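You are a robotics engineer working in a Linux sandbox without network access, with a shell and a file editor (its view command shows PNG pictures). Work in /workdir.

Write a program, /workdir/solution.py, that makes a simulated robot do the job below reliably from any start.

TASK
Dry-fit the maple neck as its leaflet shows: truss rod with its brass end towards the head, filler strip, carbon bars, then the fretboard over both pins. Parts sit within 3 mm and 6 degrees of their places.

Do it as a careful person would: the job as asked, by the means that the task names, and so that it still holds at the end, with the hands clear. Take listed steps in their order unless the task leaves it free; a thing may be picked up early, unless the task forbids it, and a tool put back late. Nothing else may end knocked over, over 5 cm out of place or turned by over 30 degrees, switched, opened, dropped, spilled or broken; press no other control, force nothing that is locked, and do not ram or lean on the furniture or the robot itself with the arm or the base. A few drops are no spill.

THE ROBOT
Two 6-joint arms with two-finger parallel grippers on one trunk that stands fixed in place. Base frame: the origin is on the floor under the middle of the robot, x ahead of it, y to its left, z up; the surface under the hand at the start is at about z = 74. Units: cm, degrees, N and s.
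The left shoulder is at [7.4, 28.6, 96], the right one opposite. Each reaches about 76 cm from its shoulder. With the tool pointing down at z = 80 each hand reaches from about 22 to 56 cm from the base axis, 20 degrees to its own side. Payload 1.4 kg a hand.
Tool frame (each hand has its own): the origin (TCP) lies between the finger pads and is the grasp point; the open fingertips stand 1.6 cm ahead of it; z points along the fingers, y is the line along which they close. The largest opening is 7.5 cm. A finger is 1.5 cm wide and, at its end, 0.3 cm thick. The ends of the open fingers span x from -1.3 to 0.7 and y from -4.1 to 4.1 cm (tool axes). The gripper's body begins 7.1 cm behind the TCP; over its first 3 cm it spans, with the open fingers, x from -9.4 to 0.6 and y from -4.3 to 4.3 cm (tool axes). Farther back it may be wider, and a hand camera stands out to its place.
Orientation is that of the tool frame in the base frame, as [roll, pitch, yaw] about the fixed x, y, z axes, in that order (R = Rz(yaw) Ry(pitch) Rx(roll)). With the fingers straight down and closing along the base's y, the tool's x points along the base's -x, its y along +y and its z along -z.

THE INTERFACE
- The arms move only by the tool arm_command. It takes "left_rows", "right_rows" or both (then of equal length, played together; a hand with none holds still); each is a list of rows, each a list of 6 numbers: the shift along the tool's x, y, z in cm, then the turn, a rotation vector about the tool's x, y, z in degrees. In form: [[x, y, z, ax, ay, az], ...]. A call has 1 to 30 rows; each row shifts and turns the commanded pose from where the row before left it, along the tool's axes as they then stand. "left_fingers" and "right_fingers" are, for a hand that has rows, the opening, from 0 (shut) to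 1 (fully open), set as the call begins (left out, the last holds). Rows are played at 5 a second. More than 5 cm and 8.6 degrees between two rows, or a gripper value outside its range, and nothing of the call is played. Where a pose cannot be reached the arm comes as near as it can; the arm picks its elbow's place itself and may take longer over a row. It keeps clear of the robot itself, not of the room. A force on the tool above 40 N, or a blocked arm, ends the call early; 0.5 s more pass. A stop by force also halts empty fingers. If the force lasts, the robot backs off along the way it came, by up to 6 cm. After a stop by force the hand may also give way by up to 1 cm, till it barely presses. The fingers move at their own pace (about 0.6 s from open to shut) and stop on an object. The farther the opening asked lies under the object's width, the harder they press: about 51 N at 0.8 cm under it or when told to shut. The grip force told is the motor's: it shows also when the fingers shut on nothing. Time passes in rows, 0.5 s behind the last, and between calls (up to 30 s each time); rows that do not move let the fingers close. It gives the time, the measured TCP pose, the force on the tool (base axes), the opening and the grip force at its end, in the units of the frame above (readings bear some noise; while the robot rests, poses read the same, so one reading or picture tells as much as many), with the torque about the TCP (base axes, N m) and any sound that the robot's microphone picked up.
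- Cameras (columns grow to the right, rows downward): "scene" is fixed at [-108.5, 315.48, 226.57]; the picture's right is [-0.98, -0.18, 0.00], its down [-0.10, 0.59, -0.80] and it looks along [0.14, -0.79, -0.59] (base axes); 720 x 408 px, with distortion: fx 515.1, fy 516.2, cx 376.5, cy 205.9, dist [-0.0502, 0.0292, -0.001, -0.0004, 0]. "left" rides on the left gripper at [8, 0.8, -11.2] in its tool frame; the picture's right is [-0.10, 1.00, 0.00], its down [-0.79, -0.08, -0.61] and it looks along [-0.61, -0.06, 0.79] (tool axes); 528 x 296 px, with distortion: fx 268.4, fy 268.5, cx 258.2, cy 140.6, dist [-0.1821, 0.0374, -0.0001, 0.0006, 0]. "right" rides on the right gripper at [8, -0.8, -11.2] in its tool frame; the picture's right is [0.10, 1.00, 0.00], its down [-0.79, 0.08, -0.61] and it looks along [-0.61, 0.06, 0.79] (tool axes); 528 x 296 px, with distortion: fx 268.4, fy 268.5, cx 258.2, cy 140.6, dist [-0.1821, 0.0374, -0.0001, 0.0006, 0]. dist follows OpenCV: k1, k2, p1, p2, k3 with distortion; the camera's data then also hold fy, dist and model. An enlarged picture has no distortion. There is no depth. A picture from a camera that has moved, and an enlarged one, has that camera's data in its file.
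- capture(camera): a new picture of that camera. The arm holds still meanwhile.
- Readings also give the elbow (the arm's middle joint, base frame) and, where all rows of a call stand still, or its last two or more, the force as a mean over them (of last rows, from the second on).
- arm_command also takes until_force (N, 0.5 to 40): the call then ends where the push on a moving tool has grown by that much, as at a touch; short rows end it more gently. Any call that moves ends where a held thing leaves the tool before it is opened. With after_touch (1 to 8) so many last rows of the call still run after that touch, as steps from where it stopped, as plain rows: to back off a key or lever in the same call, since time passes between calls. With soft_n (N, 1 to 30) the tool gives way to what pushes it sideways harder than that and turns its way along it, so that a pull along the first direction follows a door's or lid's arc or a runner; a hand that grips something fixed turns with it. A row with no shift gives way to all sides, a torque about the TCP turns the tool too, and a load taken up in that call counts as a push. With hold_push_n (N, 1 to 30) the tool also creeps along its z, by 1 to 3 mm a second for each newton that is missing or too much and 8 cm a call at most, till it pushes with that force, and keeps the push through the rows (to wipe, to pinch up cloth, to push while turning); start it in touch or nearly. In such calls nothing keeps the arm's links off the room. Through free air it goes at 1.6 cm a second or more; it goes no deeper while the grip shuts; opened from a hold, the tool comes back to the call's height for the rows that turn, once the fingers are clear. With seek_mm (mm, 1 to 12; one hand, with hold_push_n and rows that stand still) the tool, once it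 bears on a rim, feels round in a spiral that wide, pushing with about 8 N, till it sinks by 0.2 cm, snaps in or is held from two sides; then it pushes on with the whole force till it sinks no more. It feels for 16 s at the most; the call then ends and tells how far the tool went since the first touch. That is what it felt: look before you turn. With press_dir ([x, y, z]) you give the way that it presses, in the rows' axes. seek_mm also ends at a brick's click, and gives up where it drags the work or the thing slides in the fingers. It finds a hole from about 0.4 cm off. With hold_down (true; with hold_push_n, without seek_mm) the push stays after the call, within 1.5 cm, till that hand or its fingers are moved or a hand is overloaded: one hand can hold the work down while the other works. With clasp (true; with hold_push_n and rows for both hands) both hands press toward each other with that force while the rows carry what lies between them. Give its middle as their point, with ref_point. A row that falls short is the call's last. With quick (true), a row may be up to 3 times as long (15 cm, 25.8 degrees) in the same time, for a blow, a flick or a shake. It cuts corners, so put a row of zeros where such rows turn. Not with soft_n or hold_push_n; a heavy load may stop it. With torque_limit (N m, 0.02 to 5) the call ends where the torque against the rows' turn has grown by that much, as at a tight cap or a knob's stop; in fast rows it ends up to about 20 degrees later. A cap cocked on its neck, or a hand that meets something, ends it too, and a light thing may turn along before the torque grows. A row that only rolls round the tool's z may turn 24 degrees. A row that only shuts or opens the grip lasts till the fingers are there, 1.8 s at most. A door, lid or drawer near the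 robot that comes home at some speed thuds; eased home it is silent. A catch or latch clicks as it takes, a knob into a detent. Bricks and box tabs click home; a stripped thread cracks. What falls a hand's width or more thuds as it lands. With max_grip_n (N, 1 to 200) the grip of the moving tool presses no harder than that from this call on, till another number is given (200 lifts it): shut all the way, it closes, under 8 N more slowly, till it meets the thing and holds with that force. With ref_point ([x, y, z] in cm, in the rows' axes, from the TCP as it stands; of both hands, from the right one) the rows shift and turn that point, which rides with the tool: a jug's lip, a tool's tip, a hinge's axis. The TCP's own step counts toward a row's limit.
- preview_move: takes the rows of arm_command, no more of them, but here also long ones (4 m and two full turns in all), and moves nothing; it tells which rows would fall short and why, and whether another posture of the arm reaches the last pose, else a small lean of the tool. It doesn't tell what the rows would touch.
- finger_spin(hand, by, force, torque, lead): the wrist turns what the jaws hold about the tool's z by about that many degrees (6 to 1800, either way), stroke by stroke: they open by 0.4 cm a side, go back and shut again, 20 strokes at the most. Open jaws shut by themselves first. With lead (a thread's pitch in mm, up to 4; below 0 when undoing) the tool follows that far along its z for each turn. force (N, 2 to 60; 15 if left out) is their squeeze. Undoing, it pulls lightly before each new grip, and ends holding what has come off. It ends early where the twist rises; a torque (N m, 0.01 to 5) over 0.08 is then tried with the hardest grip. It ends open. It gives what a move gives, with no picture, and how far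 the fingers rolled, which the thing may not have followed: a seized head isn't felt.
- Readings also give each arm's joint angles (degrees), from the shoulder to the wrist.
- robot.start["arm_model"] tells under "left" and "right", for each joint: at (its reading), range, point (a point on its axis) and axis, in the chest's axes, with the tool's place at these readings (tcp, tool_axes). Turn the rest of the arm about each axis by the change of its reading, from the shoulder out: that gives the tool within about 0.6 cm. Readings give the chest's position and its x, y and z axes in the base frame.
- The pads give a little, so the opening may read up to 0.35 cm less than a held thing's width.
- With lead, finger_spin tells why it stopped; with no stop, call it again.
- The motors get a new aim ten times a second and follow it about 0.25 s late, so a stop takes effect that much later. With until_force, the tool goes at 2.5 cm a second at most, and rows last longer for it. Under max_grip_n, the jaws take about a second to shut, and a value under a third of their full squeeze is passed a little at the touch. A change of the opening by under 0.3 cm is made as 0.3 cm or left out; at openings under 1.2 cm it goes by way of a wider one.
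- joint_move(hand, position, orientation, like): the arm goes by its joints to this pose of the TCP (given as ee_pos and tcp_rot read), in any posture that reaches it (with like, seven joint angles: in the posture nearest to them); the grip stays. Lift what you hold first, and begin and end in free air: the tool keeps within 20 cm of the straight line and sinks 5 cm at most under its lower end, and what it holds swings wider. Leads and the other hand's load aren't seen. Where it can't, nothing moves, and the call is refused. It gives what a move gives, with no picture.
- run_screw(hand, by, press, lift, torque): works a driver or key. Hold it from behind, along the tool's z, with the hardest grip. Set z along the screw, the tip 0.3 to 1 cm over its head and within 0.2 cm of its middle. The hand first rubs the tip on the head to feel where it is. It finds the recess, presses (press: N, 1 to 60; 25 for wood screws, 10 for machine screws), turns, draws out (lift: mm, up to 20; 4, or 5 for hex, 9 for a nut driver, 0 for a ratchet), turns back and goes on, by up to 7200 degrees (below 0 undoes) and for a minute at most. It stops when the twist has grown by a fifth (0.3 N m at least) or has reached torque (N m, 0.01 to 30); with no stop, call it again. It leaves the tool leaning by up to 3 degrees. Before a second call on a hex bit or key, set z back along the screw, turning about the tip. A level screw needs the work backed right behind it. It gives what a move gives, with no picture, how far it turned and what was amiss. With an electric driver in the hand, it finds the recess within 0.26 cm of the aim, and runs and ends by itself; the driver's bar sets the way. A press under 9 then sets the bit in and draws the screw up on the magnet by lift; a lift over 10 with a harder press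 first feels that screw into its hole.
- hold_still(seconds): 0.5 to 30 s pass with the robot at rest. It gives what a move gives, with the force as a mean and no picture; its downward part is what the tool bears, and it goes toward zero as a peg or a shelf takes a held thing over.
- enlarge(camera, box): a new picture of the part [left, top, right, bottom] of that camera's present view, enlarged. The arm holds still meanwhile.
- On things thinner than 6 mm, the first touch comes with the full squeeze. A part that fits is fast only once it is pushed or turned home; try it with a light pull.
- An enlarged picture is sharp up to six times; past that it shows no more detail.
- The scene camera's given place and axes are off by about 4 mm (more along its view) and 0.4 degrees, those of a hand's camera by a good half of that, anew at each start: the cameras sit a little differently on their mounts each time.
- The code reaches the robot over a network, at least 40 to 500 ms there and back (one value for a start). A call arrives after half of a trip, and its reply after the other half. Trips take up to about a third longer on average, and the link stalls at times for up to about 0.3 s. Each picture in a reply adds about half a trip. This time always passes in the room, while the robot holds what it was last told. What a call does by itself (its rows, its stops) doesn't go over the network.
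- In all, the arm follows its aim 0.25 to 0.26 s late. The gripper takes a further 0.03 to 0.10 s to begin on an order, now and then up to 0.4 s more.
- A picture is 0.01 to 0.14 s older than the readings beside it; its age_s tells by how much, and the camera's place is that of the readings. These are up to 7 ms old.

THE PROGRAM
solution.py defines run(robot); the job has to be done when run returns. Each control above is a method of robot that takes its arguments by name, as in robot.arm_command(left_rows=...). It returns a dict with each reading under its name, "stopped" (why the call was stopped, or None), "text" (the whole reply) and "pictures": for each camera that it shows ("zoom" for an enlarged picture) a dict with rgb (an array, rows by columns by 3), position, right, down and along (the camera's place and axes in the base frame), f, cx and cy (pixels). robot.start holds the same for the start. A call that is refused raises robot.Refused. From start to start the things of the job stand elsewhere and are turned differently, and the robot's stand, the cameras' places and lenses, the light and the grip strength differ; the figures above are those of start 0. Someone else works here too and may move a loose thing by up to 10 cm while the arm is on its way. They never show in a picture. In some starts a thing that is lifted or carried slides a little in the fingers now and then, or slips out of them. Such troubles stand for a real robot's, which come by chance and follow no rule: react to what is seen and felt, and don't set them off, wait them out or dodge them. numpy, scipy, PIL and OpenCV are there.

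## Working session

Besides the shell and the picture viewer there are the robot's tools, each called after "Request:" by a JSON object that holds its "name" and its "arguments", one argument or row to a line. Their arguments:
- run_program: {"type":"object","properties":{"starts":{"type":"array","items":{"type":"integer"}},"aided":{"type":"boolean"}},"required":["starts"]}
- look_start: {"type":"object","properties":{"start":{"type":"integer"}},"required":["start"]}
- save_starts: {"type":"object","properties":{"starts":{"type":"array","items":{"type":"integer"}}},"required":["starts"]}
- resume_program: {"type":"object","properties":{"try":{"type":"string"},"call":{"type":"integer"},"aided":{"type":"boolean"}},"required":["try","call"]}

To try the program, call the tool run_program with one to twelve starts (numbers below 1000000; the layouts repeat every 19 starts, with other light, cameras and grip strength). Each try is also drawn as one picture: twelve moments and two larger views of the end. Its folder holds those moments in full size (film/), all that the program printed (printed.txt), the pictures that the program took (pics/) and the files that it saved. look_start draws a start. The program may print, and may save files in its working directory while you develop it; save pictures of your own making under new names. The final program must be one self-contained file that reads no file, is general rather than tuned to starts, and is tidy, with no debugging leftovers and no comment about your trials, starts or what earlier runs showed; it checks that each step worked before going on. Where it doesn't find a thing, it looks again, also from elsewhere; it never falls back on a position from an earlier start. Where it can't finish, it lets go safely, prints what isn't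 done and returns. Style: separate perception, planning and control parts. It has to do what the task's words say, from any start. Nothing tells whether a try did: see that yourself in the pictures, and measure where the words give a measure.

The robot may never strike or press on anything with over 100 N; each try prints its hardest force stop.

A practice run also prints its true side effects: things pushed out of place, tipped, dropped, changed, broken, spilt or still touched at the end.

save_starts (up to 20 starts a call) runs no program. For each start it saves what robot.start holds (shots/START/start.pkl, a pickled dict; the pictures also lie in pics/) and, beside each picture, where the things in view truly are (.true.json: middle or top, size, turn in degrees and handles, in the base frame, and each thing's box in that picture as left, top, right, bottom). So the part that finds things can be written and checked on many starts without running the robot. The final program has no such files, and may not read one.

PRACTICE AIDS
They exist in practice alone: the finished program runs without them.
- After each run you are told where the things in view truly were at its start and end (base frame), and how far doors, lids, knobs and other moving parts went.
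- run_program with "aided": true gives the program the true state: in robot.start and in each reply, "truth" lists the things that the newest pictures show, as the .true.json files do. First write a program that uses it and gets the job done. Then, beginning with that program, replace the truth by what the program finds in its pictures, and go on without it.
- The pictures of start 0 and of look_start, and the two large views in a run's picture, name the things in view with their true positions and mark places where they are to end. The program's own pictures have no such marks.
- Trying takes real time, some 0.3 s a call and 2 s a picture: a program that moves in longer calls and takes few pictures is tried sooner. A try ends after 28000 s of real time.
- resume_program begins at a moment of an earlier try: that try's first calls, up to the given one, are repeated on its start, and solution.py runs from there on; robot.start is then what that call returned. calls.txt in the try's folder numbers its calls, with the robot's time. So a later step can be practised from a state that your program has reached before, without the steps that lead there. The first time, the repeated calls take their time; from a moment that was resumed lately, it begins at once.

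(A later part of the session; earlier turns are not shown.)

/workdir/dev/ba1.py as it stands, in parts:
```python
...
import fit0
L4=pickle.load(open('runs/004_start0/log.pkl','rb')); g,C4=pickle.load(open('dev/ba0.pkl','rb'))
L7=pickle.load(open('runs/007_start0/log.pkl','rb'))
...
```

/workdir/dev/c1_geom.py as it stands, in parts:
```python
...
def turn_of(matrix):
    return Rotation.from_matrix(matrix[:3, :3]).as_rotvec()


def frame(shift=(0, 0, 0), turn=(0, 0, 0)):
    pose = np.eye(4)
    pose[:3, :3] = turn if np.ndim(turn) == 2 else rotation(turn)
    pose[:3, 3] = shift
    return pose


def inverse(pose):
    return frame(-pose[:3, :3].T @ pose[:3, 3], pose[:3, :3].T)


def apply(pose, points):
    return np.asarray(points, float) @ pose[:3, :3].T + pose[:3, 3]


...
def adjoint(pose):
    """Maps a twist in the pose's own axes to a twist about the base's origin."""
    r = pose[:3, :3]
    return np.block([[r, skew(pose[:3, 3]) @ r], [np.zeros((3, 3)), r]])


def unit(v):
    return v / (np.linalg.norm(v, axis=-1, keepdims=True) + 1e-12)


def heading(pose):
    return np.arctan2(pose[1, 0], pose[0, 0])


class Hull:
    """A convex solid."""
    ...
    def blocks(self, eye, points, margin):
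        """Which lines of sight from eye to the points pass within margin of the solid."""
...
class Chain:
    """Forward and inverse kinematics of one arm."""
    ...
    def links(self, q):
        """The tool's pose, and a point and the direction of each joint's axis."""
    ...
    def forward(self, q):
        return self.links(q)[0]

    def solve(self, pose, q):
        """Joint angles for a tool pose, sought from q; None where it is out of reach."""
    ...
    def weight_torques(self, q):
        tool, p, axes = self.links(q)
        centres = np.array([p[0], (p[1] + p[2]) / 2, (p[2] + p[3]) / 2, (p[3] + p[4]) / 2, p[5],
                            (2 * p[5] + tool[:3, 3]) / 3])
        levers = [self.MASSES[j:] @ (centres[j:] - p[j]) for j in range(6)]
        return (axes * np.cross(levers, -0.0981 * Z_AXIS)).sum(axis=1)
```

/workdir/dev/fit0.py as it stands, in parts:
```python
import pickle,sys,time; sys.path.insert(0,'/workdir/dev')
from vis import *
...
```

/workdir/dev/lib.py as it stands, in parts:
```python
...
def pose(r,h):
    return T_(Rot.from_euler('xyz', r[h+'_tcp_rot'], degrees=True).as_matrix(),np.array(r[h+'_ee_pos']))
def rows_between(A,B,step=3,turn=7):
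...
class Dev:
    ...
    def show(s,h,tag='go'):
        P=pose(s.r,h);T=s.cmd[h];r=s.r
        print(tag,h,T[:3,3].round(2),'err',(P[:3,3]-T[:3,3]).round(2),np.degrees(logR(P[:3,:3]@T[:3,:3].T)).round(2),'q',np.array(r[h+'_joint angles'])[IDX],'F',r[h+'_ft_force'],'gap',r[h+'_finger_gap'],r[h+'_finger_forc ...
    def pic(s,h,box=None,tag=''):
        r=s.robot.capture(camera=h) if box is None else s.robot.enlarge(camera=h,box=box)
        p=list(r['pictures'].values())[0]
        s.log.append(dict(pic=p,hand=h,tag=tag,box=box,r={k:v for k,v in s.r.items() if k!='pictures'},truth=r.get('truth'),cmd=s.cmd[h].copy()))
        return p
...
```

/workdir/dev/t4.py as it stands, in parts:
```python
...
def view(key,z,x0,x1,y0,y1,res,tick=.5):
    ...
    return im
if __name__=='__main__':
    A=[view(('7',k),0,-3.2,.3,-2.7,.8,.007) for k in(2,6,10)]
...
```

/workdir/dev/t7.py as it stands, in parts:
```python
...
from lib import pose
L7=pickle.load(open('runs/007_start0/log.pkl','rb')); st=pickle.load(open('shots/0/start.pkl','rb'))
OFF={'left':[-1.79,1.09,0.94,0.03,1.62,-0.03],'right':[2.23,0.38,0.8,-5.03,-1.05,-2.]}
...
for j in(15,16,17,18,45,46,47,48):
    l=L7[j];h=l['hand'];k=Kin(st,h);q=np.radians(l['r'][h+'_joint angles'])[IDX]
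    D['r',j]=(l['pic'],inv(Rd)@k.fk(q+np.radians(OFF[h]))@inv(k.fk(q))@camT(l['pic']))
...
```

View /workdir/v/a.png

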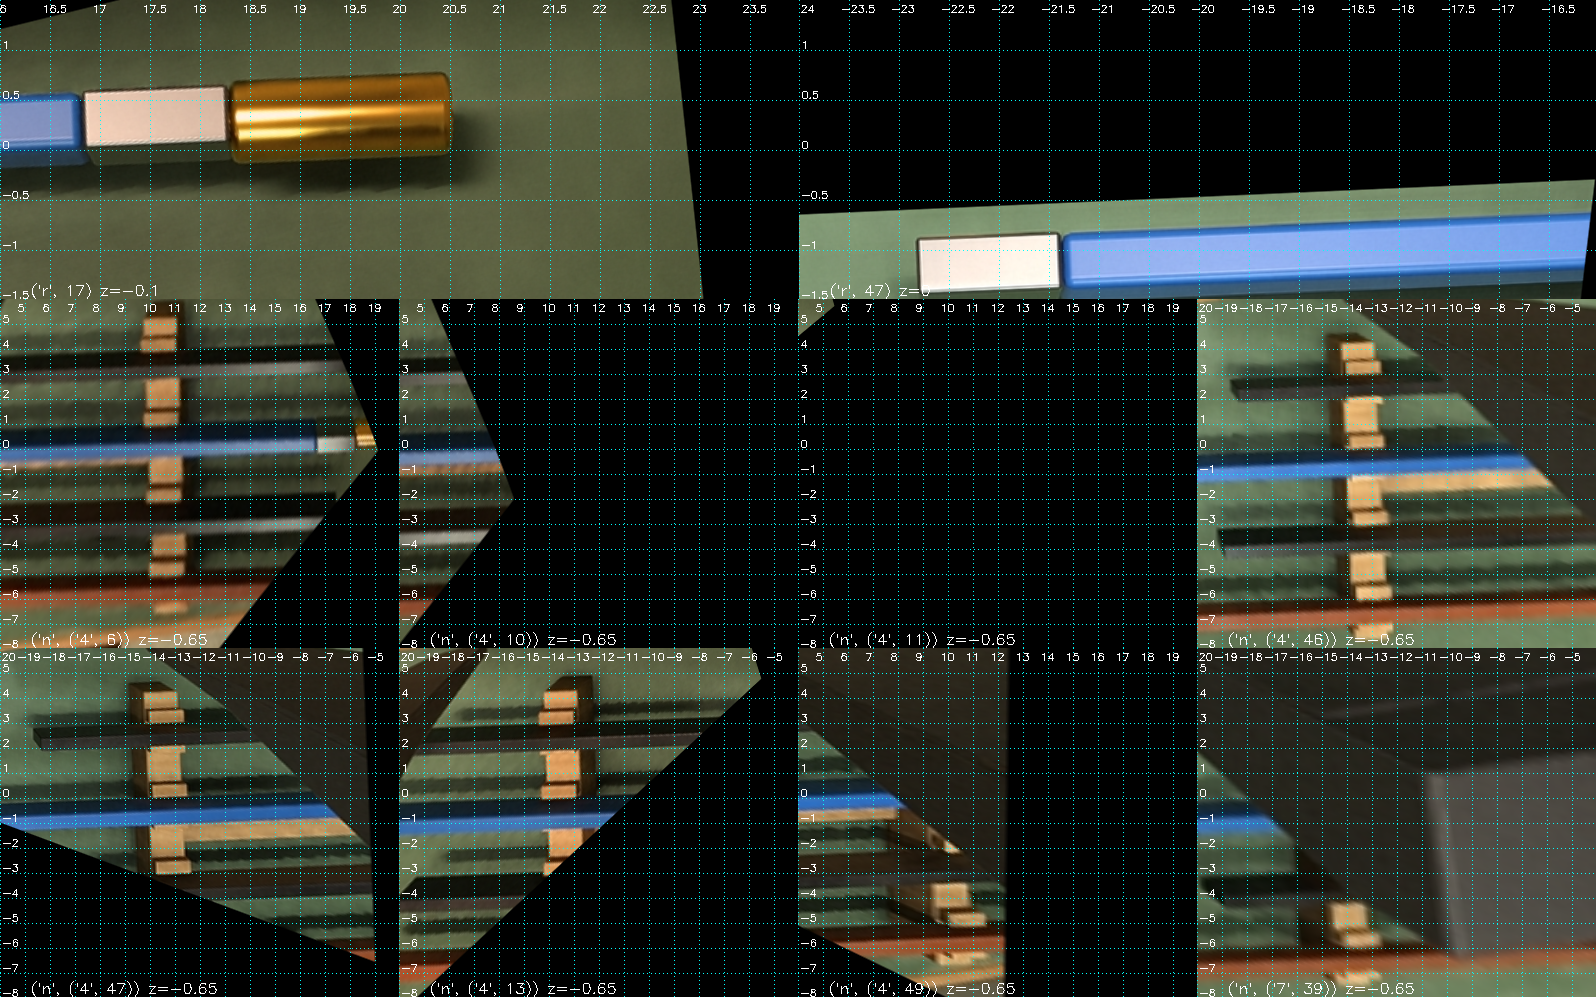

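View /workdir/v/b.png

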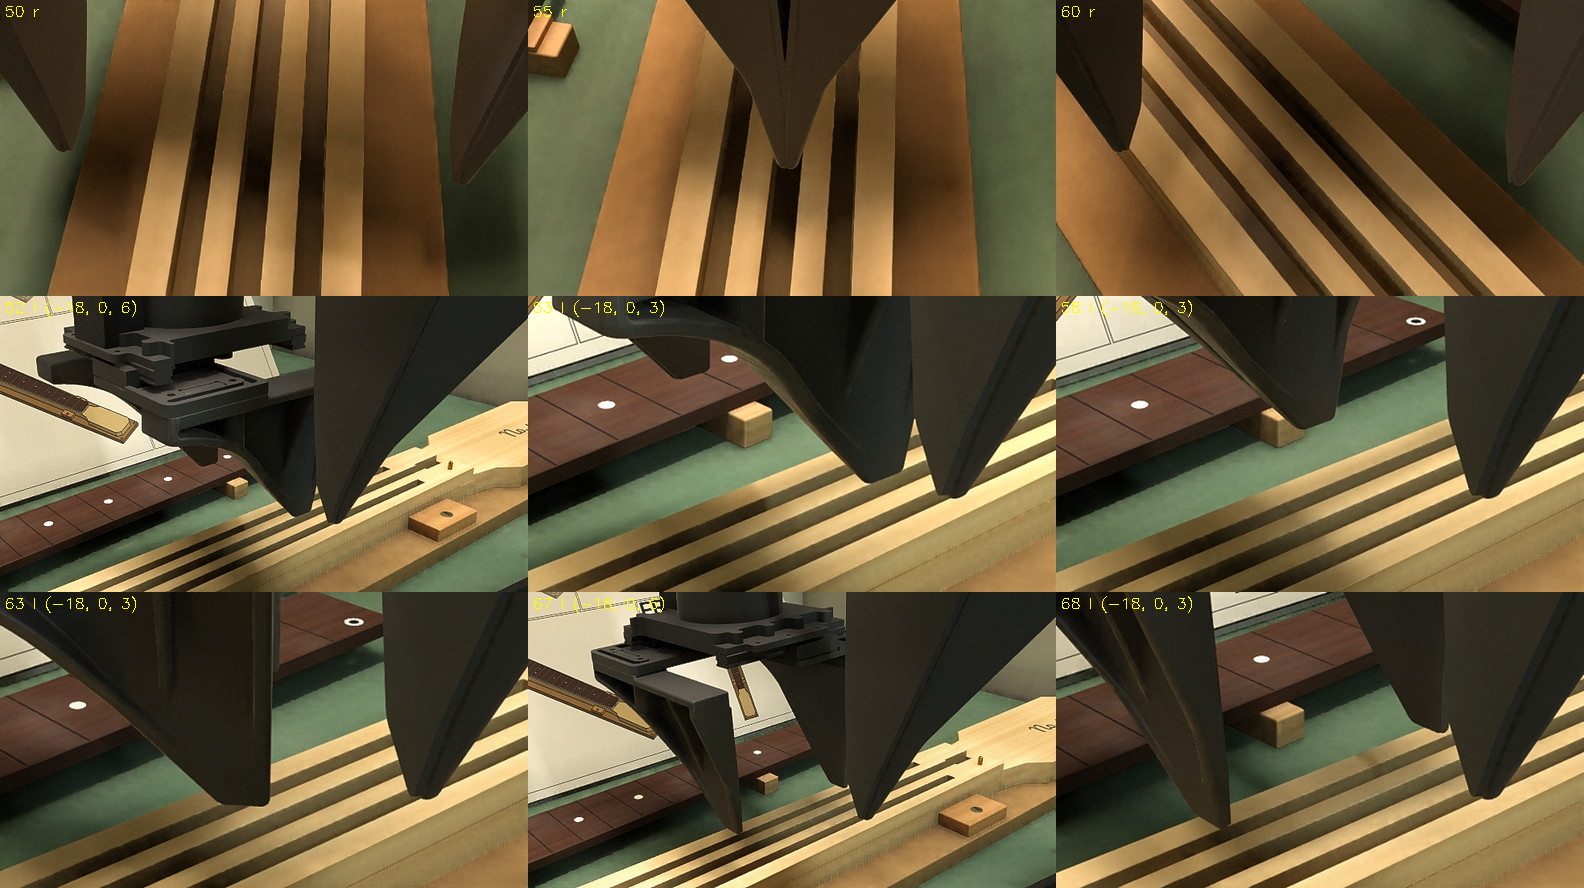

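```bash
cd /workdir; cat > dev/c2_models.py <<'E'


# ======================================================================================
# Models of the things. The neck, the board and each strip have their own frame:
# x toward the head, z up, the origin on the top face.
# ======================================================================================

TABLE_Z = 73.95
REST_HEIGHT = 1.2       # the rests hold the parts this far over the table
NECK_HEIGHT = 3.35      # the neck's top face over the table
NECK_LENGTH = 46.0
SIDE_CHANNEL_Y = 1.38
PINS = np.array([(-21.8, 1.9, 0.0), (21.5, -1.5, 0.0)])  # at the heel and at the head
PIN_HEIGHT = 0.62
DOTS = [(14.57, 0), (8.63, 0), (3.34, 0), (-1.37, 0), (-7.5, 1.1), (-7.5, -1.1), (-12.64, 0), (-15.6, 0), (-18.24, 0)]
TIP_Z = 1.6             # the fingertips ahead of the TCP
TIP_X = (-0.15, 0.55)   # the span of their flat end
FULL_GAP = 7.5


class Shape:
    """The edges of a rigid thing that show in pictures, and the solids that hide what lies behind."""

    def __init__(self, tolerance, solids=()):
        self.tolerance = tolerance  # how far the real edges may lie from these
        self.solids = list(solids)
        self.points, self.along, self.inward = np.zeros((3, 0, 3))
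        self.faces = np.zeros((0, 2, 3))
        self.edge, self.brighter, self.long = np.zeros(0, int), np.zeros(0, bool), np.zeros(0, bool)

    def add(self, points, along, faces, brighter, long):
        count = len(points)
        along = np.broadcast_to(along, (count, 3))
        self.points = np.r_[self.points, points]
        self.along = np.r_[self.along, along]
        self.inward = np.r_[self.inward, np.cross(faces[0], along)]
        self.faces = np.r_[self.faces, np.broadcast_to(faces, (count, 2, 3))]
        self.edge = np.r_[self.edge, np.full(count, self.edge.max(initial=-1) + 1)]
        self.brighter = np.r_[self.brighter, np.full(count, brighter)]
        self.long = np.r_[self.long, np.full(count, long)]

    def line(self, a, b, faces=(Z_AXIS, Z_AXIS), brighter=False):
        """An edge between two faces; with brighter, the face on its left is the brighter one."""
        a, b = np.array(a, float), np.array(b, float)
        length = np.linalg.norm(b - a)
        gap = min(0.25 * length, 0.25)
        steps = np.linspace(gap, length - gap, max(3, int(length / 0.12)))
        self.add(a + np.outer(steps / length, b - a), (b - a) / length, faces, brighter, length > 8)

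    def rim(self, corners, closed=True):
        """The border of a bright top face, which lies on the left of the way round."""
        for a, b in zip(corners, corners[1:] + corners[:closed]):
            self.line((*a, 0), (*b, 0), brighter=True)

    def ring(self, centre, radius, bright_inside):
        angles = np.linspace(0, 2 * np.pi, 12, endpoint=False)
        outward = np.c_[np.cos(angles), np.sin(angles), 0 * angles]
        self.add((*centre[:2], 0) + radius * outward, np.cross(Z_AXIS, outward) * (1 if bright_inside else -1),
                 (Z_AXIS, Z_AXIS), True, False)

    def slab(self, corners, height):
        """All edges of a flat solid whose top face has these corners, counterclockwise."""
        top = np.array([(*corner, 0.0) for corner in corners])
        down = -height * Z_AXIS
        sides = np.cross(unit(np.roll(top, -1, axis=0) - top), Z_AXIS)
        for a, b, side, side_before in zip(top, np.roll(top, -1, axis=0), sides, np.roll(sides, 1, axis=0)):
            self.line(a, b, (Z_AXIS, side))
            self.line(a + down, b + down, (side, -Z_AXIS))
            self.line(a, a + down, (side, side_before))
        self.solids.append(Hull(np.r_[top, top + down]))


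def rectangle(x0, x1, half_width, y=0.0):
    return [(x0, y - half_width), (x1, y - half_width), (x1, y + half_width), (x0, y + half_width)]


def neck_shape():
    outline = [(23, 2.35), (-23, 3.0), (-23, -3.0), (23, -2.35)]
    shape = Shape(0.008, [Hull([(x, y, z) for x, y in outline for z in (-0.06, -NECK_HEIGHT)])])
    slot = [(23, -0.52), (20.4, -0.52), (20.4, -0.36), (-20.6, -0.36), (-20.6, 0.36), (20.4, 0.36), (20.4, 0.52),
            (23, 0.52)]
    shape.rim(outline + slot)
    for y in (-SIDE_CHANNEL_Y, SIDE_CHANNEL_Y):
        shape.rim(rectangle(-18.6, 18.6, 0.31, y)[::-1])
    return shape


def strip_shape(length, width, height):
    shape = Shape(0.025)
    shape.slab(rectangle(-length / 2, length / 2, width / 2), height)
    return shape


def rod_shape():
    shape = Shape(0.03, [box((19.45, 21.65), (-0.4, 0.4), (-0.95, -0.1))])
    shape.slab(rectangle(-21.65, 19.42, 0.3), 1.0)
    for x in (-20.17, 17.95):  # where the blue sleeve meets the steel ends
        shape.line((x, -0.3, 0), (x, 0.3, 0))
        for side in (-1, 1):
            shape.line((x, 0.3 * side, 0), (x, 0.3 * side, -1), (side * Y_AXIS, side * Y_AXIS))
    return shape


def board_shape():
    shape = Shape(0.015)
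    shape.slab([(23, 2.3), (-23, 2.95), (-23, -2.95), (23, -2.3)], 0.6)
    for dot in DOTS:
        shape.ring(dot, 0.305, True)
    for hole in PINS:
        shape.ring(hole, 0.38, True)
        shape.ring(hole, 0.205, False)
    return shape


def finger_solids(side):
    """One finger in the tool's axes, as it stands with the gripper shut."""
    sections = [(TIP_Z, TIP_X[0], 0.25), (-0.8, -1.9, 1.0), (-4.0, -4.6, 2.7), (-7.1, -9.4, 3.0)]
    return [Hull([(x, side * y, z) for z, back, thick in pair for x in (back, 0.6) for y in (0, thick)])
            for pair in zip(sections, sections[1:])]


FINGERS = {side: finger_solids(side) for side in (-1, 1)}
GRIPPER_BODY = box((-9.6, 0.8), (-4.6, 4.6), (-13.0, -6.0))
E
cat > dev/c3_vision.py <<'E'


# ======================================================================================
# Perception 1: fitting a shape's edges to a picture
# ======================================================================================

class Picture:
    def __init__(self, data):
        self.rgb = cv2.GaussianBlur(np.asarray(data["rgb"], np.float32), (0, 0), 0.7)
        self.size = np.array(self.rgb.shape[1::-1])
        self.focal = np.array([data["f"], data.get("fy") or data["f"]])
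        self.centre = np.array([data["cx"], data["cy"]]) - 0.5
        self.dist = data.get("dist")
        axes = np.transpose([data["right"], data["down"], data["along"]])
        self.told_pose = frame(data["position"], Rotation.from_matrix(axes).as_matrix())

    def project(self, points):
        """Pixels of points in the camera's axes; far outside the picture for points out of view."""
        xy = points[..., :2] / np.maximum(points[..., 2:], 1e-3)
        r2 = (xy ** 2).sum(axis=-1, keepdims=True)
        if self.dist is not None:
            k1, k2, p1, p2, k3 = self.dist
            r = np.minimum(r2, 3.0)
            skewed = 2 * xy * (xy @ [[p2], [p1]]) + r * [p2, p1]
            xy = xy * (1 + r * (k1 + r * (k2 + r * k3))) + skewed
        return np.where((r2 < 3.0) & (points[..., 2:] > 1), xy * self.focal + self.centre, -1e4)

    def contains(self, pixels, border=0):
        return ((pixels >= border) & (pixels <= self.size - 1 - border)).all(axis=-1)

    def colours(self, pixels):
        flat = pixels.reshape(-1, 2).astype(np.float32)
        grid = np.r_[flat, np.zeros((-len(flat) % 500 + 500, 2), np.float32)].reshape(-1, 500, 2)
        found = cv2.remap(self.rgb, grid, None, cv2.INTER_LINEAR, borderMode=cv2.BORDER_REPLICATE)
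        return found.reshape(-1, 3)[:len(flat)].reshape(*pixels.shape[:-1], 3)


class EdgeSamples:
    """Spaced points of a shape's visible edges, with the colour steps found across each of them."""

    STEP = 0.5  # pixels between the places tried across an edge

    def __init__(self, picture, shape, pose, hidden):
        """pose is the shape's in the camera's axes; hidden tells which points in these axes are covered."""
        points = apply(pose, shape.points)
        pixels = picture.project(points)
        facing = np.einsum("nfk,nk->nf", shape.faces @ pose[:3, :3].T, -unit(points)).max(axis=1) > 0.08
        index = np.flatnonzero(facing & picture.contains(pixels, 4))
        walked = np.cumsum(np.minimum(np.linalg.norm(np.diff(pixels[index], axis=0, prepend=0), axis=1), 20))
        spacing = np.where(shape.long[index], 9, 2.5)
        index = index[(np.diff(walked // spacing, prepend=-1) != 0) | (np.diff(shape.edge[index], prepend=-1) != 0)]
        index = index[~hidden(points[index])]

        self.picture, self.shape, self.index, self.count = picture, shape, index, len(index)
        self.pixels, self.long = pixels[index], shape.long[index]
        self.tangents = unit(self.pixels_at(pose, 0.01 * shape.along[index]) - self.pixels)
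        self.normals = self.tangents @ [[0, 1], [-1, 0]]
        inward = self.pixels_at(pose, 0.01 * shape.inward[index]) - self.pixels
        self.normals *= np.where((inward * self.normals).sum(axis=1) < 0, -1, 1)[:, None]
        self.rates = self.rates_at(pose)
        # The points of one edge err together, so a long edge counts as a few independent points only.
        company = np.bincount(shape.edge[index], minlength=1)[shape.edge[index]]
        self.share = np.minimum(1, np.where(self.long, 4, 2) / np.maximum(company, 1))
        self.error = np.hypot(0.3, shape.tolerance * picture.focal[0] / points[index, 2])

    def pixels_at(self, pose, shift=0):
        return self.picture.project(apply(pose, self.shape.points[self.index] + shift))

    def offsets_at(self, pose):
        return ((self.pixels_at(pose) - self.pixels) * self.normals).sum(axis=1)

    def rates_at(self, pose):
        """How far each point moves across its edge, in pixels, for a twist in the shape's axes."""
        here = self.offsets_at(pose)
        slope = np.transpose([((self.pixels_at(pose, 1e-3 * axis) - self.pixels) * self.normals).sum(axis=1) - here
                              for axis in np.eye(3)]) / 1e-3
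        return np.c_[slope, np.cross(self.shape.points[self.index], slope)]

    def scan(self, reach):
        """Finds the steps within reach pixels: their strength (0 to 1) and exact offset for each place tried."""
        half = int(reach / self.STEP) + 3
        self.places = np.arange(-half, half + 1) * self.STEP
        lines = self.pixels[:, None] + self.places[:, None] * self.normals[:, None]
        sideways = (self.tangents * np.where(self.long, 2.0, 0.6)[:, None])[:, None]
        profile = sum(self.picture.colours(lines + k * sideways) for k in (-1, 0, 1)) / 3
        change = np.gradient(profile, self.STEP, axis=1)
        slope = np.where(self.shape.brighter[self.index, None], change @ [0.4, 0.5, 0.1],
                         np.sqrt((change ** 2).mean(axis=2)))
        before, after = np.roll(slope, 1, axis=1), np.roll(slope, -1, axis=1)
        peak = (slope >= before) & (slope > after) & (slope > 1.2) & self.picture.contains(lines, 1)
        peak[:, [0, -1]] = False
        contrast = np.maximum(slope, 0) / (profile.mean(axis=2) + 25)
        self.strength = peak * contrast ** 2 / (contrast ** 2 + 0.05 ** 2)
        self.exact = self.places + peak * self.STEP * (before - after) / 2 / np.minimum(before + after - 2 * slope, -1e-6)

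    def pull(self, width):
        """Tables for each place: how much edge lies within about width pixels, and where."""
        kernel = np.exp(-0.5 * ((self.places[:, None] - self.places) / width) ** 2)
        amount = self.strength @ kernel
        return amount, (self.strength * self.exact) @ kernel / (amount + 1e-9)

    def look_up(self, table, offsets):
        columns = np.clip(np.rint((offsets - self.places[0]) / self.STEP).astype(int), 0, len(self.places) - 1)
        return table[np.arange(self.count), columns]

    def information(self, weights, rates=None):
        rates = self.rates if rates is None else rates
        return rates.T @ (rates * (weights * self.share / self.error ** 2)[:, None])

    def best_twist(self, mean, spread, starts, reach):
        """Draws each start to the edges near it, and gives the twist that then fits best."""
        self.scan(reach)
        twists, prior = starts, np.linalg.inv(spread)
        squares = (self.rates[:, :, None] * self.rates[:, None, :]).reshape(-1, 36)
        finest = max(0.8, np.median(self.error))
        for width in np.geomspace(max(finest, min(reach / 6, 4)), finest, 3):
            amount, target = self.pull(width)
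            for _ in range(3):
                offsets = twists @ self.rates.T
                near = self.look_up(amount, offsets)
                weights = near / (near + 0.25) * np.sqrt(self.share) / width ** 2
                normal = (weights @ squares).reshape(-1, 6, 6) + prior
                drawn = (weights * self.look_up(target, offsets)) @ self.rates + prior @ mean
                twists = np.linalg.solve(normal, drawn[..., None])[..., 0]
        fit = np.minimum(self.look_up(amount, twists @ self.rates.T), 1) @ np.sqrt(self.share)
        return twists[np.argmax(fit - 0.25 * (((twists - mean) @ prior) * (twists - mean)).sum(axis=1))]

    def match(self):
        """Pairs each point with the step that lies on it, if there is one."""
        self.scan(3 * self.error.max() + 1)
        closeness = self.strength * np.exp(-0.5 * (self.exact / (0.5 + self.error[:, None])) ** 2)
        rows, columns = np.arange(self.count), closeness.argmax(axis=1)
        self.found, self.weights = self.exact[rows, columns], closeness[rows, columns]
        self.quality = np.average(np.minimum(1, 2.5 * self.weights), weights=np.sqrt(self.share))


def fit_shape(picture, shape, pose, spread, hidden):
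    """The shape's pose that fits the picture best, near pose (spread: covariance of a twist), and its matches."""
    random = np.random.default_rng(0)
    best, open_spread = pose, spread
    for _ in range(4):
        samples = EdgeSamples(picture, shape, best, hidden)
        if samples.count < 8:
            return None, None
        doubt = np.sqrt(((samples.rates @ open_spread) * samples.rates).sum(axis=1))
        reach = np.clip(3 * np.percentile(doubt, 95) + 2, 4, 70)
        starts = random.multivariate_normal(np.zeros(6), 1.5 * open_spread, int(np.clip(12 * reach - 40, 4, 400)))
        starts[0] = 0
        back = inverse(best) @ pose
        twist = samples.best_twist(np.r_[back[:3, 3], turn_of(back)], spread, starts, reach)
        best = best @ frame(twist[:3], twist[3:])
        if reach < 6:
            break
        # The long edges are now in place; what they leave open is searched again.
        open_spread = np.linalg.inv(np.linalg.inv(open_spread) + 0.02 * samples.information(samples.long)
                                    + 1e-3 * samples.information(~samples.long))
    samples = EdgeSamples(picture, shape, best, hidden)
    if samples.count < 8:
        return None, None
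    samples.match()
    return best, samples
E
cat > dev/c4_belief.py <<'E'


# ======================================================================================
# Perception 2: one estimate (a Kalman filter) of the arms' errors and the things' poses
# ======================================================================================

class Body:
    """A rigid thing. Its pose is anchor, in its holder's tool axes or the base's, changed by a twist of the state."""

    def __init__(self, name, shape, size, colour=None):
        self.name, self.shape, self.colour = name, shape, colour
        self.length, self.width, self.height = size
        self.anchor, self.holder, self.slot = None, None, None


class ArmState:
    """What the robot reports of one arm, and where its errors lie in the state."""

    def __init__(self, start, hand, first):
        self.hand, self.chain = hand, Chain(start, hand)
        self.offsets, self.sag, self.play, self.mount = (slice(first + k, first + k + 6) for k in range(0, 24, 6))
        self.read(start)
        self.picture = Picture(start["pictures"][hand])
        self.told_mount = inverse(self.told) @ self.picture.told_pose

    def read(self, reply):
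        turn = Rotation.from_euler("xyz", reply[self.hand + "_tcp_rot"], degrees=True).as_matrix()
        self.told = frame(reply[self.hand + "_ee_pos"], turn)
        self.joints = rad(reply[self.hand + "_joint angles"])[Chain.MOVING]
        self.gap = reply[self.hand + "_finger_gap"]


class Belief:
    OFFSET = rad([2.0, 1.5, 1.5, 3.0, 3.0, 3.0])        # joint zero errors
    SAG = rad([0.0, 0.17, 0.1, 0.3, 0.5, 0.0])          # bending for each N m of weight
    SAG_DOUBT = rad([0.01, 0.15, 0.2, 0.5, 1.0, 0.3])
    PLAY = rad([0.1, 0.08, 0.1, 0.15, 0.15, 0.2])       # the part that changes from move to move
    MOUNT = np.r_[[0.2] * 3, rad([0.3] * 3)]

    def __init__(self, start, bodies):
        self.arms = {hand: ArmState(start, hand, 24 * k) for k, hand in enumerate(HANDS)}
        self.bodies = bodies
        for k, body in enumerate(bodies):
            body.slot = slice(48 + 6 * k, 54 + 6 * k)
        self.state = np.zeros(48 + 6 * len(bodies))
        self.spread = np.eye(len(self.state))
        for arm in self.arms.values():
            self.state[arm.sag] = self.SAG
            for slot, doubt in ((arm.offsets, self.OFFSET), (arm.sag, self.SAG_DOUBT), (arm.play, self.PLAY),
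                                (arm.mount, self.MOUNT)):
                self.spread[slot, slot] = np.diag(doubt ** 2)

    # ---- the arms

    def read(self, reply):
        for arm in self.arms.values():
            before = arm.joints
            arm.read(reply)
            kept = np.exp(-np.abs(arm.joints - before).max() / rad(4))
            self.state[arm.play] *= kept
            self.spread[arm.play] *= kept
            self.spread[:, arm.play] *= kept
            self.spread[arm.play, arm.play] += np.diag((1 - kept ** 2) * self.PLAY ** 2)

    def joint_error(self, arm, joints):
        return self.state[arm.offsets] + self.state[arm.play] + self.state[arm.sag] * arm.chain.weight_torques(joints)

    def correction(self, arm, joints):
        """Takes the tool's pose as the robot tells it to its true pose."""
        return arm.chain.forward(joints + self.joint_error(arm, joints)) @ inverse(arm.chain.forward(joints))

    def tool(self, hand):
        arm = self.arms[hand]
        return self.correction(arm, arm.joints) @ arm.told

    def mount(self, hand):
        arm = self.arms[hand]
        return arm.told_mount @ frame(*self.state[arm.mount].reshape(2, 3))

    def camera(self, hand):
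        return self.tool(hand) @ self.mount(hand)

    def tool_rates(self, hand):
        """The twist of the tool, about the base's origin, for each entry of the state."""
        arm = self.arms[hand]
        _, points, axes = arm.chain.links(arm.joints + self.joint_error(arm, arm.joints))
        rates = np.zeros((6, len(self.state)))
        rates[:, arm.offsets] = rates[:, arm.play] = np.c_[np.cross(points, axes), axes].T
        rates[:, arm.sag] = rates[:, arm.play] * arm.chain.weight_torques(arm.joints)
        return rates

    # ---- the things

    def local(self, body):
        return body.anchor @ frame(*self.state[body.slot].reshape(2, 3))

    def pose(self, body):
        return self.tool(body.holder) @ self.local(body) if body.holder else self.local(body)

    def body_rates(self, body):
        rates = self.tool_rates(body.holder) if body.holder else np.zeros((6, len(self.state)))
        if body.slot:
            rates[:, body.slot] += adjoint(self.pose(body))
        return rates

    def put(self, body, pose, doubt):
        """Forgets what was known of the body; it is now thought to lie at pose."""
        body.anchor, body.holder = pose, None
        self.state[body.slot] = self.spread[body.slot] = self.spread[:, body.slot] = 0
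        self.loosen(body, doubt)

    def loosen(self, body, doubt):
        """The body may have moved by about so many cm along and degrees round its own axes."""
        self.spread[body.slot, body.slot] += np.diag(np.r_[doubt[:3], rad(doubt[3:])] ** 2 + 1e-10)

    def hand_over(self, body, holder):
        """From now on the body moves with this hand, or (None) stays where it is."""
        pose, rates = self.pose(body), self.body_rates(body)
        change = np.eye(len(self.state))
        change[body.slot] = adjoint(inverse(pose)) @ (rates - self.tool_rates(holder) if holder else rates)
        self.spread = change @ self.spread @ change.T
        body.anchor, body.holder = inverse(self.tool(holder)) @ pose if holder else pose, holder
        self.state[body.slot] = 0

    def learn(self, rates, surprise, doubt):
        """Takes in a measurement that is linear in the state."""
        gain = self.spread @ rates.T @ np.linalg.inv(rates @ self.spread @ rates.T + np.diag(np.square(doubt)))
        self.state = self.state + gain @ surprise
        self.spread = self.spread - gain @ rates @ self.spread

    # ---- pictures

    def take(self, hand, data):
        arm = self.arms[hand]
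        arm.picture = Picture(data)
        arm.told = arm.picture.told_pose @ inverse(arm.told_mount)
        return arm.picture

    def hider(self, hand, but=None):
        """A test of which points, in the axes of this hand's camera, are covered by the robot or by other things."""
        camera = self.camera(hand)
        solids = [(self.pose(body), solid, 0.03) for body in self.bodies
                  if body is not but and body.anchor is not None for solid in body.shape.solids]
        for arm in self.arms.values():
            tool, margin = self.tool(arm.hand), 0.15 if arm.hand == hand else 0.4
            solids.append((tool, GRIPPER_BODY, margin))
            solids += [(tool @ frame(side * arm.gap / 2 * Y_AXIS), solid, margin)
                       for side in FINGERS for solid in FINGERS[side]]
        solids = [(inverse(pose) @ camera, solid, margin) for pose, solid, margin in solids]

        def hidden(points):
            return np.any([solid.blocks(pose[:3, 3], apply(pose, points), margin) for pose, solid, margin in solids], axis=0)
        return hidden

    def relative(self, hand, body):
        """The body's pose in the camera's axes, and its twist there for each entry of the state."""
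        pose, camera = self.pose(body), self.camera(hand)
        rates = self.body_rates(body) - self.tool_rates(hand)
        rates[:, self.arms[hand].mount] -= adjoint(camera)
        return inverse(camera) @ pose, adjoint(inverse(pose)) @ rates

    def match(self, hand, body):
        """Seeks the body's edges in the hand's last picture, as far out as it is in doubt."""
        pose, rates = self.relative(hand, body)
        spread = rates @ self.spread @ rates.T + 1e-9 * np.eye(6)
        return fit_shape(self.arms[hand].picture, body.shape, pose, spread, self.hider(hand, body))[1]

    def absorb(self, hand, body, samples):
        """Corrects the estimate by matched edges."""
        before = self.state
        for round_ in range(5):
            pose, rates = self.relative(hand, body)
            miss = samples.found - samples.offsets_at(pose)
            weights = samples.weights / (1 + (miss / (2 * samples.error)) ** 2) if round_ > 1 else samples.weights
            moves = samples.rates_at(pose)
            information = samples.information(weights, moves)
            wanted = moves.T @ (weights * samples.share / samples.error ** 2 * miss)
            gain = self.spread @ rates.T @ np.linalg.inv(np.eye(6) + information @ rates @ self.spread @ rates.T)
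            self.state = before + gain @ (wanted + information @ rates @ (self.state - before))
        self.spread = self.spread - gain @ information @ rates @ self.spread
        self.spread = (self.spread + self.spread.T) / 2

    def observe(self, hand, body, enough=0.55):
        """Fits the body in the hand's last picture. True if it is there, False if not, None if it is out of view."""
        samples = self.match(hand, body)
        if samples is None:
            return None
        if samples.quality >= enough:
            self.absorb(hand, body, samples)
        return samples.quality >= enough
E
cat > dev/build.py <<'E'
import glob,sys
src=''.join(open(f).read() for f in sorted(glob.glob('/workdir/dev/c[0-9]*_*.py')))
open('/workdir/dev/core.py','w').write(src)
E
python3 dev/build.py
cat > dev/dbg.py <<'E'
import cv2,numpy as np
def overlay(pic,samples_list,sc=1.5,text='',mask=None):
    im=cv2.resize(pic.rgb.clip(0,255).astype(np.uint8)[...,::-1],None,fx=sc,fy=sc,interpolation=cv2.INTER_CUBIC)
    if mask is not None:
        m=cv2.resize(mask.astype(np.uint8),im.shape[1::-1],interpolation=0); cs,_=cv2.findContours(m,cv2.RETR_LIST,cv2.CHAIN_APPROX_NONE); cv2.drawContours(im,cs,-1,(255,0,255),1)
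    for s in samples_list:
        if s is None: continue
        for u,w in zip(s.pixels,s.weights):
            cv2.circle(im,tuple(np.int32(((u+.5)*sc-.5)*16)),14,(255,255,0) if w>.25 else (0,0,255),-1,cv2.LINE_AA,4)
    im=im[::-1,::-1].copy(); cv2.putText(im,text,(4,14),0,.45,(0,255,255),1); return im
def sheet(ims,cols,out):
    H=max(i.shape[0] for i in ims);W=max(i.shape[1] for i in ims)
    M=np.zeros((H*((len(ims)+cols-1)//cols),W*cols,3),np.uint8)
    for k,i in enumerate(ims): M[k//cols*H:k//cols*H+i.shape[0],k%cols*W:k%cols*W+i.shape[1]]=i
    cv2.imwrite(out,M)
def hidmask(b,hand):
    p=b.arms[hand].picture; u,v=np.meshgrid(np.arange(0,528,2)+.5,np.arange(0,296,2)+.5)
    K=np.array([[p.focal[0],0,p.centre[0]],[0,p.focal[1],p.centre[1]],[0,0,1]])
    xy=cv2.undistortPointsIter(np.stack([u,v],-1).reshape(-1,1,2),K,np.array(p.dist if p.dist is not None else np.zeros(5),float),None,None,(3,30,1e-9)).reshape(-1,2)
    bs=b.bodies; b.bodies=[]; m=b.hider(hand)(np.c_[xy,np.ones(len(xy))]*60).reshape(u.shape); b.bodies=bs; return m
E
cat > dev/o1.py <<'E'
import pickle,time,sys; sys.path.insert(0,'/workdir/dev')
from core import *; from dbg import *
np.set_printoptions(suppress=True,linewidth=170,precision=2)
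st=pickle.load(open('shots/0/start.pkl','rb')); L=pickle.load(open('runs/004_start0/log.pkl','rb'))+pickle.load(open('runs/007_start0/log.pkl','rb'))
neck=Body('neck',neck_shape(),(46,6,3)); rod=Body('rod',rod_shape(),(43.3,.6,1)); fil=Body('fil',strip_shape(40.6,.6,.6),(40.6,.6,.6))
b1=Body('b1',strip_shape(37,.5,1),(37,.5,1)); b2=Body('b2',strip_shape(37,.5,1),(37,.5,1)); board=Body('board',board_shape(),(46,5.9,.6))
B=Belief(st,[neck,rod,fil,b1,b2,board])
F=lambda x,y,z,a:frame((x,y,z),(0,0,rad(a)))
B.put(neck,F(44.2,1.,77.3,-88),(1,1,.05,.02,.02,2))
init={rod:F(30.7,-10.5,76.15,-96),fil:F(24.7,-9.8,75.75,-96),b1:F(27.7,-10.3,76.15,-96),b2:F(33.6,-11.7,76.15,-96),board:F(56.1,.8,75.75,-87)}
ims=[]
def step(k,bodies):
    l=L[k];h=l['hand'];B.read(l['r']);p=B.take(h,l['pic']);S=[];t=time.time();txt=f'{k} '
    for b in bodies:
        T0=B.relative(h,b)[0]; s=B.match(h,b); S.append(s)
        if s is None: continue
        if s.quality>.55: B.absorb(h,b,s)
        d=inverse(T0)@B.relative(h,b)[0]
        txt+=f'{b.name} {s.count} {s.quality:.2f} '
        if b is neck: tool=inverse(T0)@inverse(B.mount(h)); txt2=str(apply(d,tool[:3,3])-tool[:3,3])+str(np.degrees(turn_of(d)))
    print(txt,txt2 if S[0] is not None else '','%.2fs'%(time.time()-t))
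    return overlay(p,S,1,txt,hidmask(B,h))
if __name__=='__main__':
    for k in list(range(0,24,2))+list(range(36,54,2)): im=step(k,[neck]); ims+=[im]*(k in(0,18,36))
    print(B.pose(neck)[:3,3],np.degrees(heading(B.pose(neck))))
    for b in init: B.put(b,init[b],(.4,.4,.02,.3,.03,.7))
    for k in (18,28,29,30,31,32,33,34,35,46,47,58,59,52,53,24,54): im=step(k,B.bodies); ims+=[im]*(k in(28,31,33,47,58,59,53,24))
    ims.append(step(60+54,[neck]))
    for b in B.bodies: print(b.name,B.pose(b)[:3,3],np.degrees(heading(B.pose(b))).round(2),np.sqrt(np.diag(B.spread)[b.slot][:3]))
    for a in B.arms.values(): print(np.degrees(B.state[a.offsets]),np.degrees(B.state[a.sag]),B.state[a.mount][:3])
    sheet(ims,3,'v/a.png')
E
python3 dev/o1.py
```

```text
0 neck 183 1.00  [ 1.85 -1.74 -1.2 ][-4.69 -3.33 -3.64] 0.04s
2 neck 80 1.00  [ 0.08  0.4  -0.08][-0.31 -0.02 -0.28] 0.03s
4 neck 109 1.00  [-0.22  0.18  0.02][-0.21 -0.26  0.03] 0.03s
6 neck 147 1.00  [-0.11  0.12  0.04][0.08 0.12 0.  ] 0.04s
8 neck 178 1.00  [0.01 0.05 0.02][-0.04  0.15 -0.23] 0.03s
10 neck 187 1.00  [-0.01  0.05  0.12][0.14 0.07 0.03] 0.02s
12 neck 192 1.00  [-0.07 -0.04  0.09][0.03 0.19 0.09] 0.02s
14 neck 147 1.00  [-0.06  0.01  0.03][-0.02  0.16  0.  ] 0.03s
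16 neck 97 1.00  [0.09 0.11 0.02][-0.09  0.   -0.26] 0.03s
18 neck 404 1.00  [0.03 0.42 0.03][-0.38  0.1  -0.15] 0.06s
20 neck 372 0.97  [ 0.04 -0.09  0.  ][-0.09  0.04 -0.01] 0.03s
22 neck 224 1.00  [-0.01 -0.07 -0.05][-0.14 -0.04 -0.01] 0.03s
36 neck 177 1.00  [ 1.08 -0.08 -1.29][-2.04 -1.13 -1.33] 0.04s
38 neck 177 1.00  [-0.11 -0.04 -0.1 ][0.36 0.06 0.33] 0.04s
40 neck 164 1.00  [ 0.32 -0.28 -0.03][ 0.64  0.26 -0.1 ] 0.02s
42 neck 184 1.00  [ 0.08 -0.07  0.02][ 0.14 -0.07 -0.02] 0.02s
44 neck 187 1.00  [-0.06  0.05  0.1 ][ 0.02 -0.25  0.17] 0.02s
46 neck 189 0.99  [ 0.05 -0.31  0.02][-0.11 -0.04 -0.04] 0.02s
48 neck 182 0.93  [ 0.14 -0.15  0.16][-0.12 -0.29 -0.09] 0.03s
50 neck 115 0.89  [ 0.07 -0.08  0.14][-0.28 -0.14  0.02] 0.03s
52 neck 272 1.00  [-0.51  0.09 -0.05][-0.01  0.13  0.3 ] 0.04s
[43.84  1.62 77.29] -87.53361533138244
18 neck 406 1.00 board 124 0.53  [0.07 0.09 0.01][-0.07  0.03 -0.13] 0.08s
28 neck 119 1.00 rod 108 0.87 fil 22 1.00 b1 74 0.91 b2 102 0.98 board 61 0.88  [0.05 0.02 0.01][ 0.15 -0.07 -0.02] 0.16s
29 neck 11 1.00 rod 109 0.83 b1 84 0.99 b2 105 0.99  [ 0.   -0.03 -0.02][ 0.07 -0.   -0.03] 0.09s
30 neck 186 0.99 rod 149 0.87 fil 34 1.00 b1 99 0.94 b2 124 0.99 board 43 0.86  [ 0.03 -0.02  0.03][0.08 0.1  0.21] 0.10s
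31 neck 59 1.00 rod 166 0.91 fil 20 1.00 b1 126 1.00 b2 150 0.99  [ 0.    0.   -0.01][0.01 0.01 0.01] 0.08s
32 neck 167 1.00 rod 160 0.91 fil 54 1.00 b1 118 0.88 b2 132 0.99  [-0.05 -0.01  0.02][0.07 0.07 0.2 ] 0.09s
33 neck 73 1.00 rod 184 0.91 fil 81 0.83 b1 177 0.99 b2 158 1.00  [-0.  0.  0.][-0. -0. -0.] 0.08s
34 neck 191 0.98 rod 104 0.94 fil 39 1.00 b1 97 0.88 b2 82 0.99 board 24 0.83  [ 0.11 -0.03 -0.03][-0.07 -0.25 -0.03] 0.10s
35 neck 53 1.00 rod 113 0.93 fil 85 0.99 b1 104 0.94 b2 79 0.98  [0. 0. 0.][-0.01  0.   -0.  ] 0.08s
46 neck 184 0.99 rod 57 0.88 fil 64 1.00 b1 51 0.94 b2 34 0.95 board 82 0.89  [ 0.02 -0.25 -0.09][-0.4   0.12 -0.12] 0.11s
47 neck 263 1.00 rod 74 0.85 b1 27 0.96 b2 50 1.00 board 90 1.00  [-0.    0.02 -0.01][-0.02 -0.01 -0.02] 0.08s
58 neck 187 0.97 rod 87 0.87 fil 81 0.86 b1 71 0.95 b2 55 1.00 board 21 0.80  [0.06 0.04 0.11][ 0.2  -0.58 -0.13] 0.10s
59 neck 31 1.00 rod 83 0.88 fil 74 1.00 b1 64 0.96 b2 42 0.99  [-0.01  0.    0.02][-0.04  0.01 -0.  ] 0.08s
52 neck 276 1.00 b2 29 0.95 board 134 0.98  [-0.24  0.08 -0.06][0.04 0.17 0.32] 0.07s
53 neck 294 1.00 board 66 1.00  [-0.01  0.02  0.  ][-0.05 -0.02 -0.03] 0.05s
24 board 162 1.00   0.05s
54 board 200 0.99   0.06s
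114 neck 105 0.97  [-0.01 -0.05 -0.01][-0.07 -0.04  0.14] 0.02s
neck [44.2   1.19 77.37] -88.14 [0.08 0.06 0.01]
rod [ 31.13 -11.22  76.13] -94.29 [0.06 0.07 0.01]
fil [25.22 -9.29 75.77] -94.3 [0.06 0.07 0.02]
b1 [28.25 -9.58 76.14] -94.24 [0.06 0.07 0.01]
b2 [ 34.16 -10.87  76.14] -94.22 [0.07 0.07 0.01]
board [56.25  2.34 75.75] -85.35 [0.11 0.07 0.02]
[-1.43  0.01 -0.57  1.56  1.54 -0.2 ] [0.   0.05 0.06 0.21 2.29 0.  ] [-0.12  0.01 -0.3 ]
[ 1.74 -2.11  0.99 -3.87 -1.3  -1.95] [ 0.    0.14 -0.03  0.11  1.37 -0.  ] [-0.12  0.09 -0.37]
```

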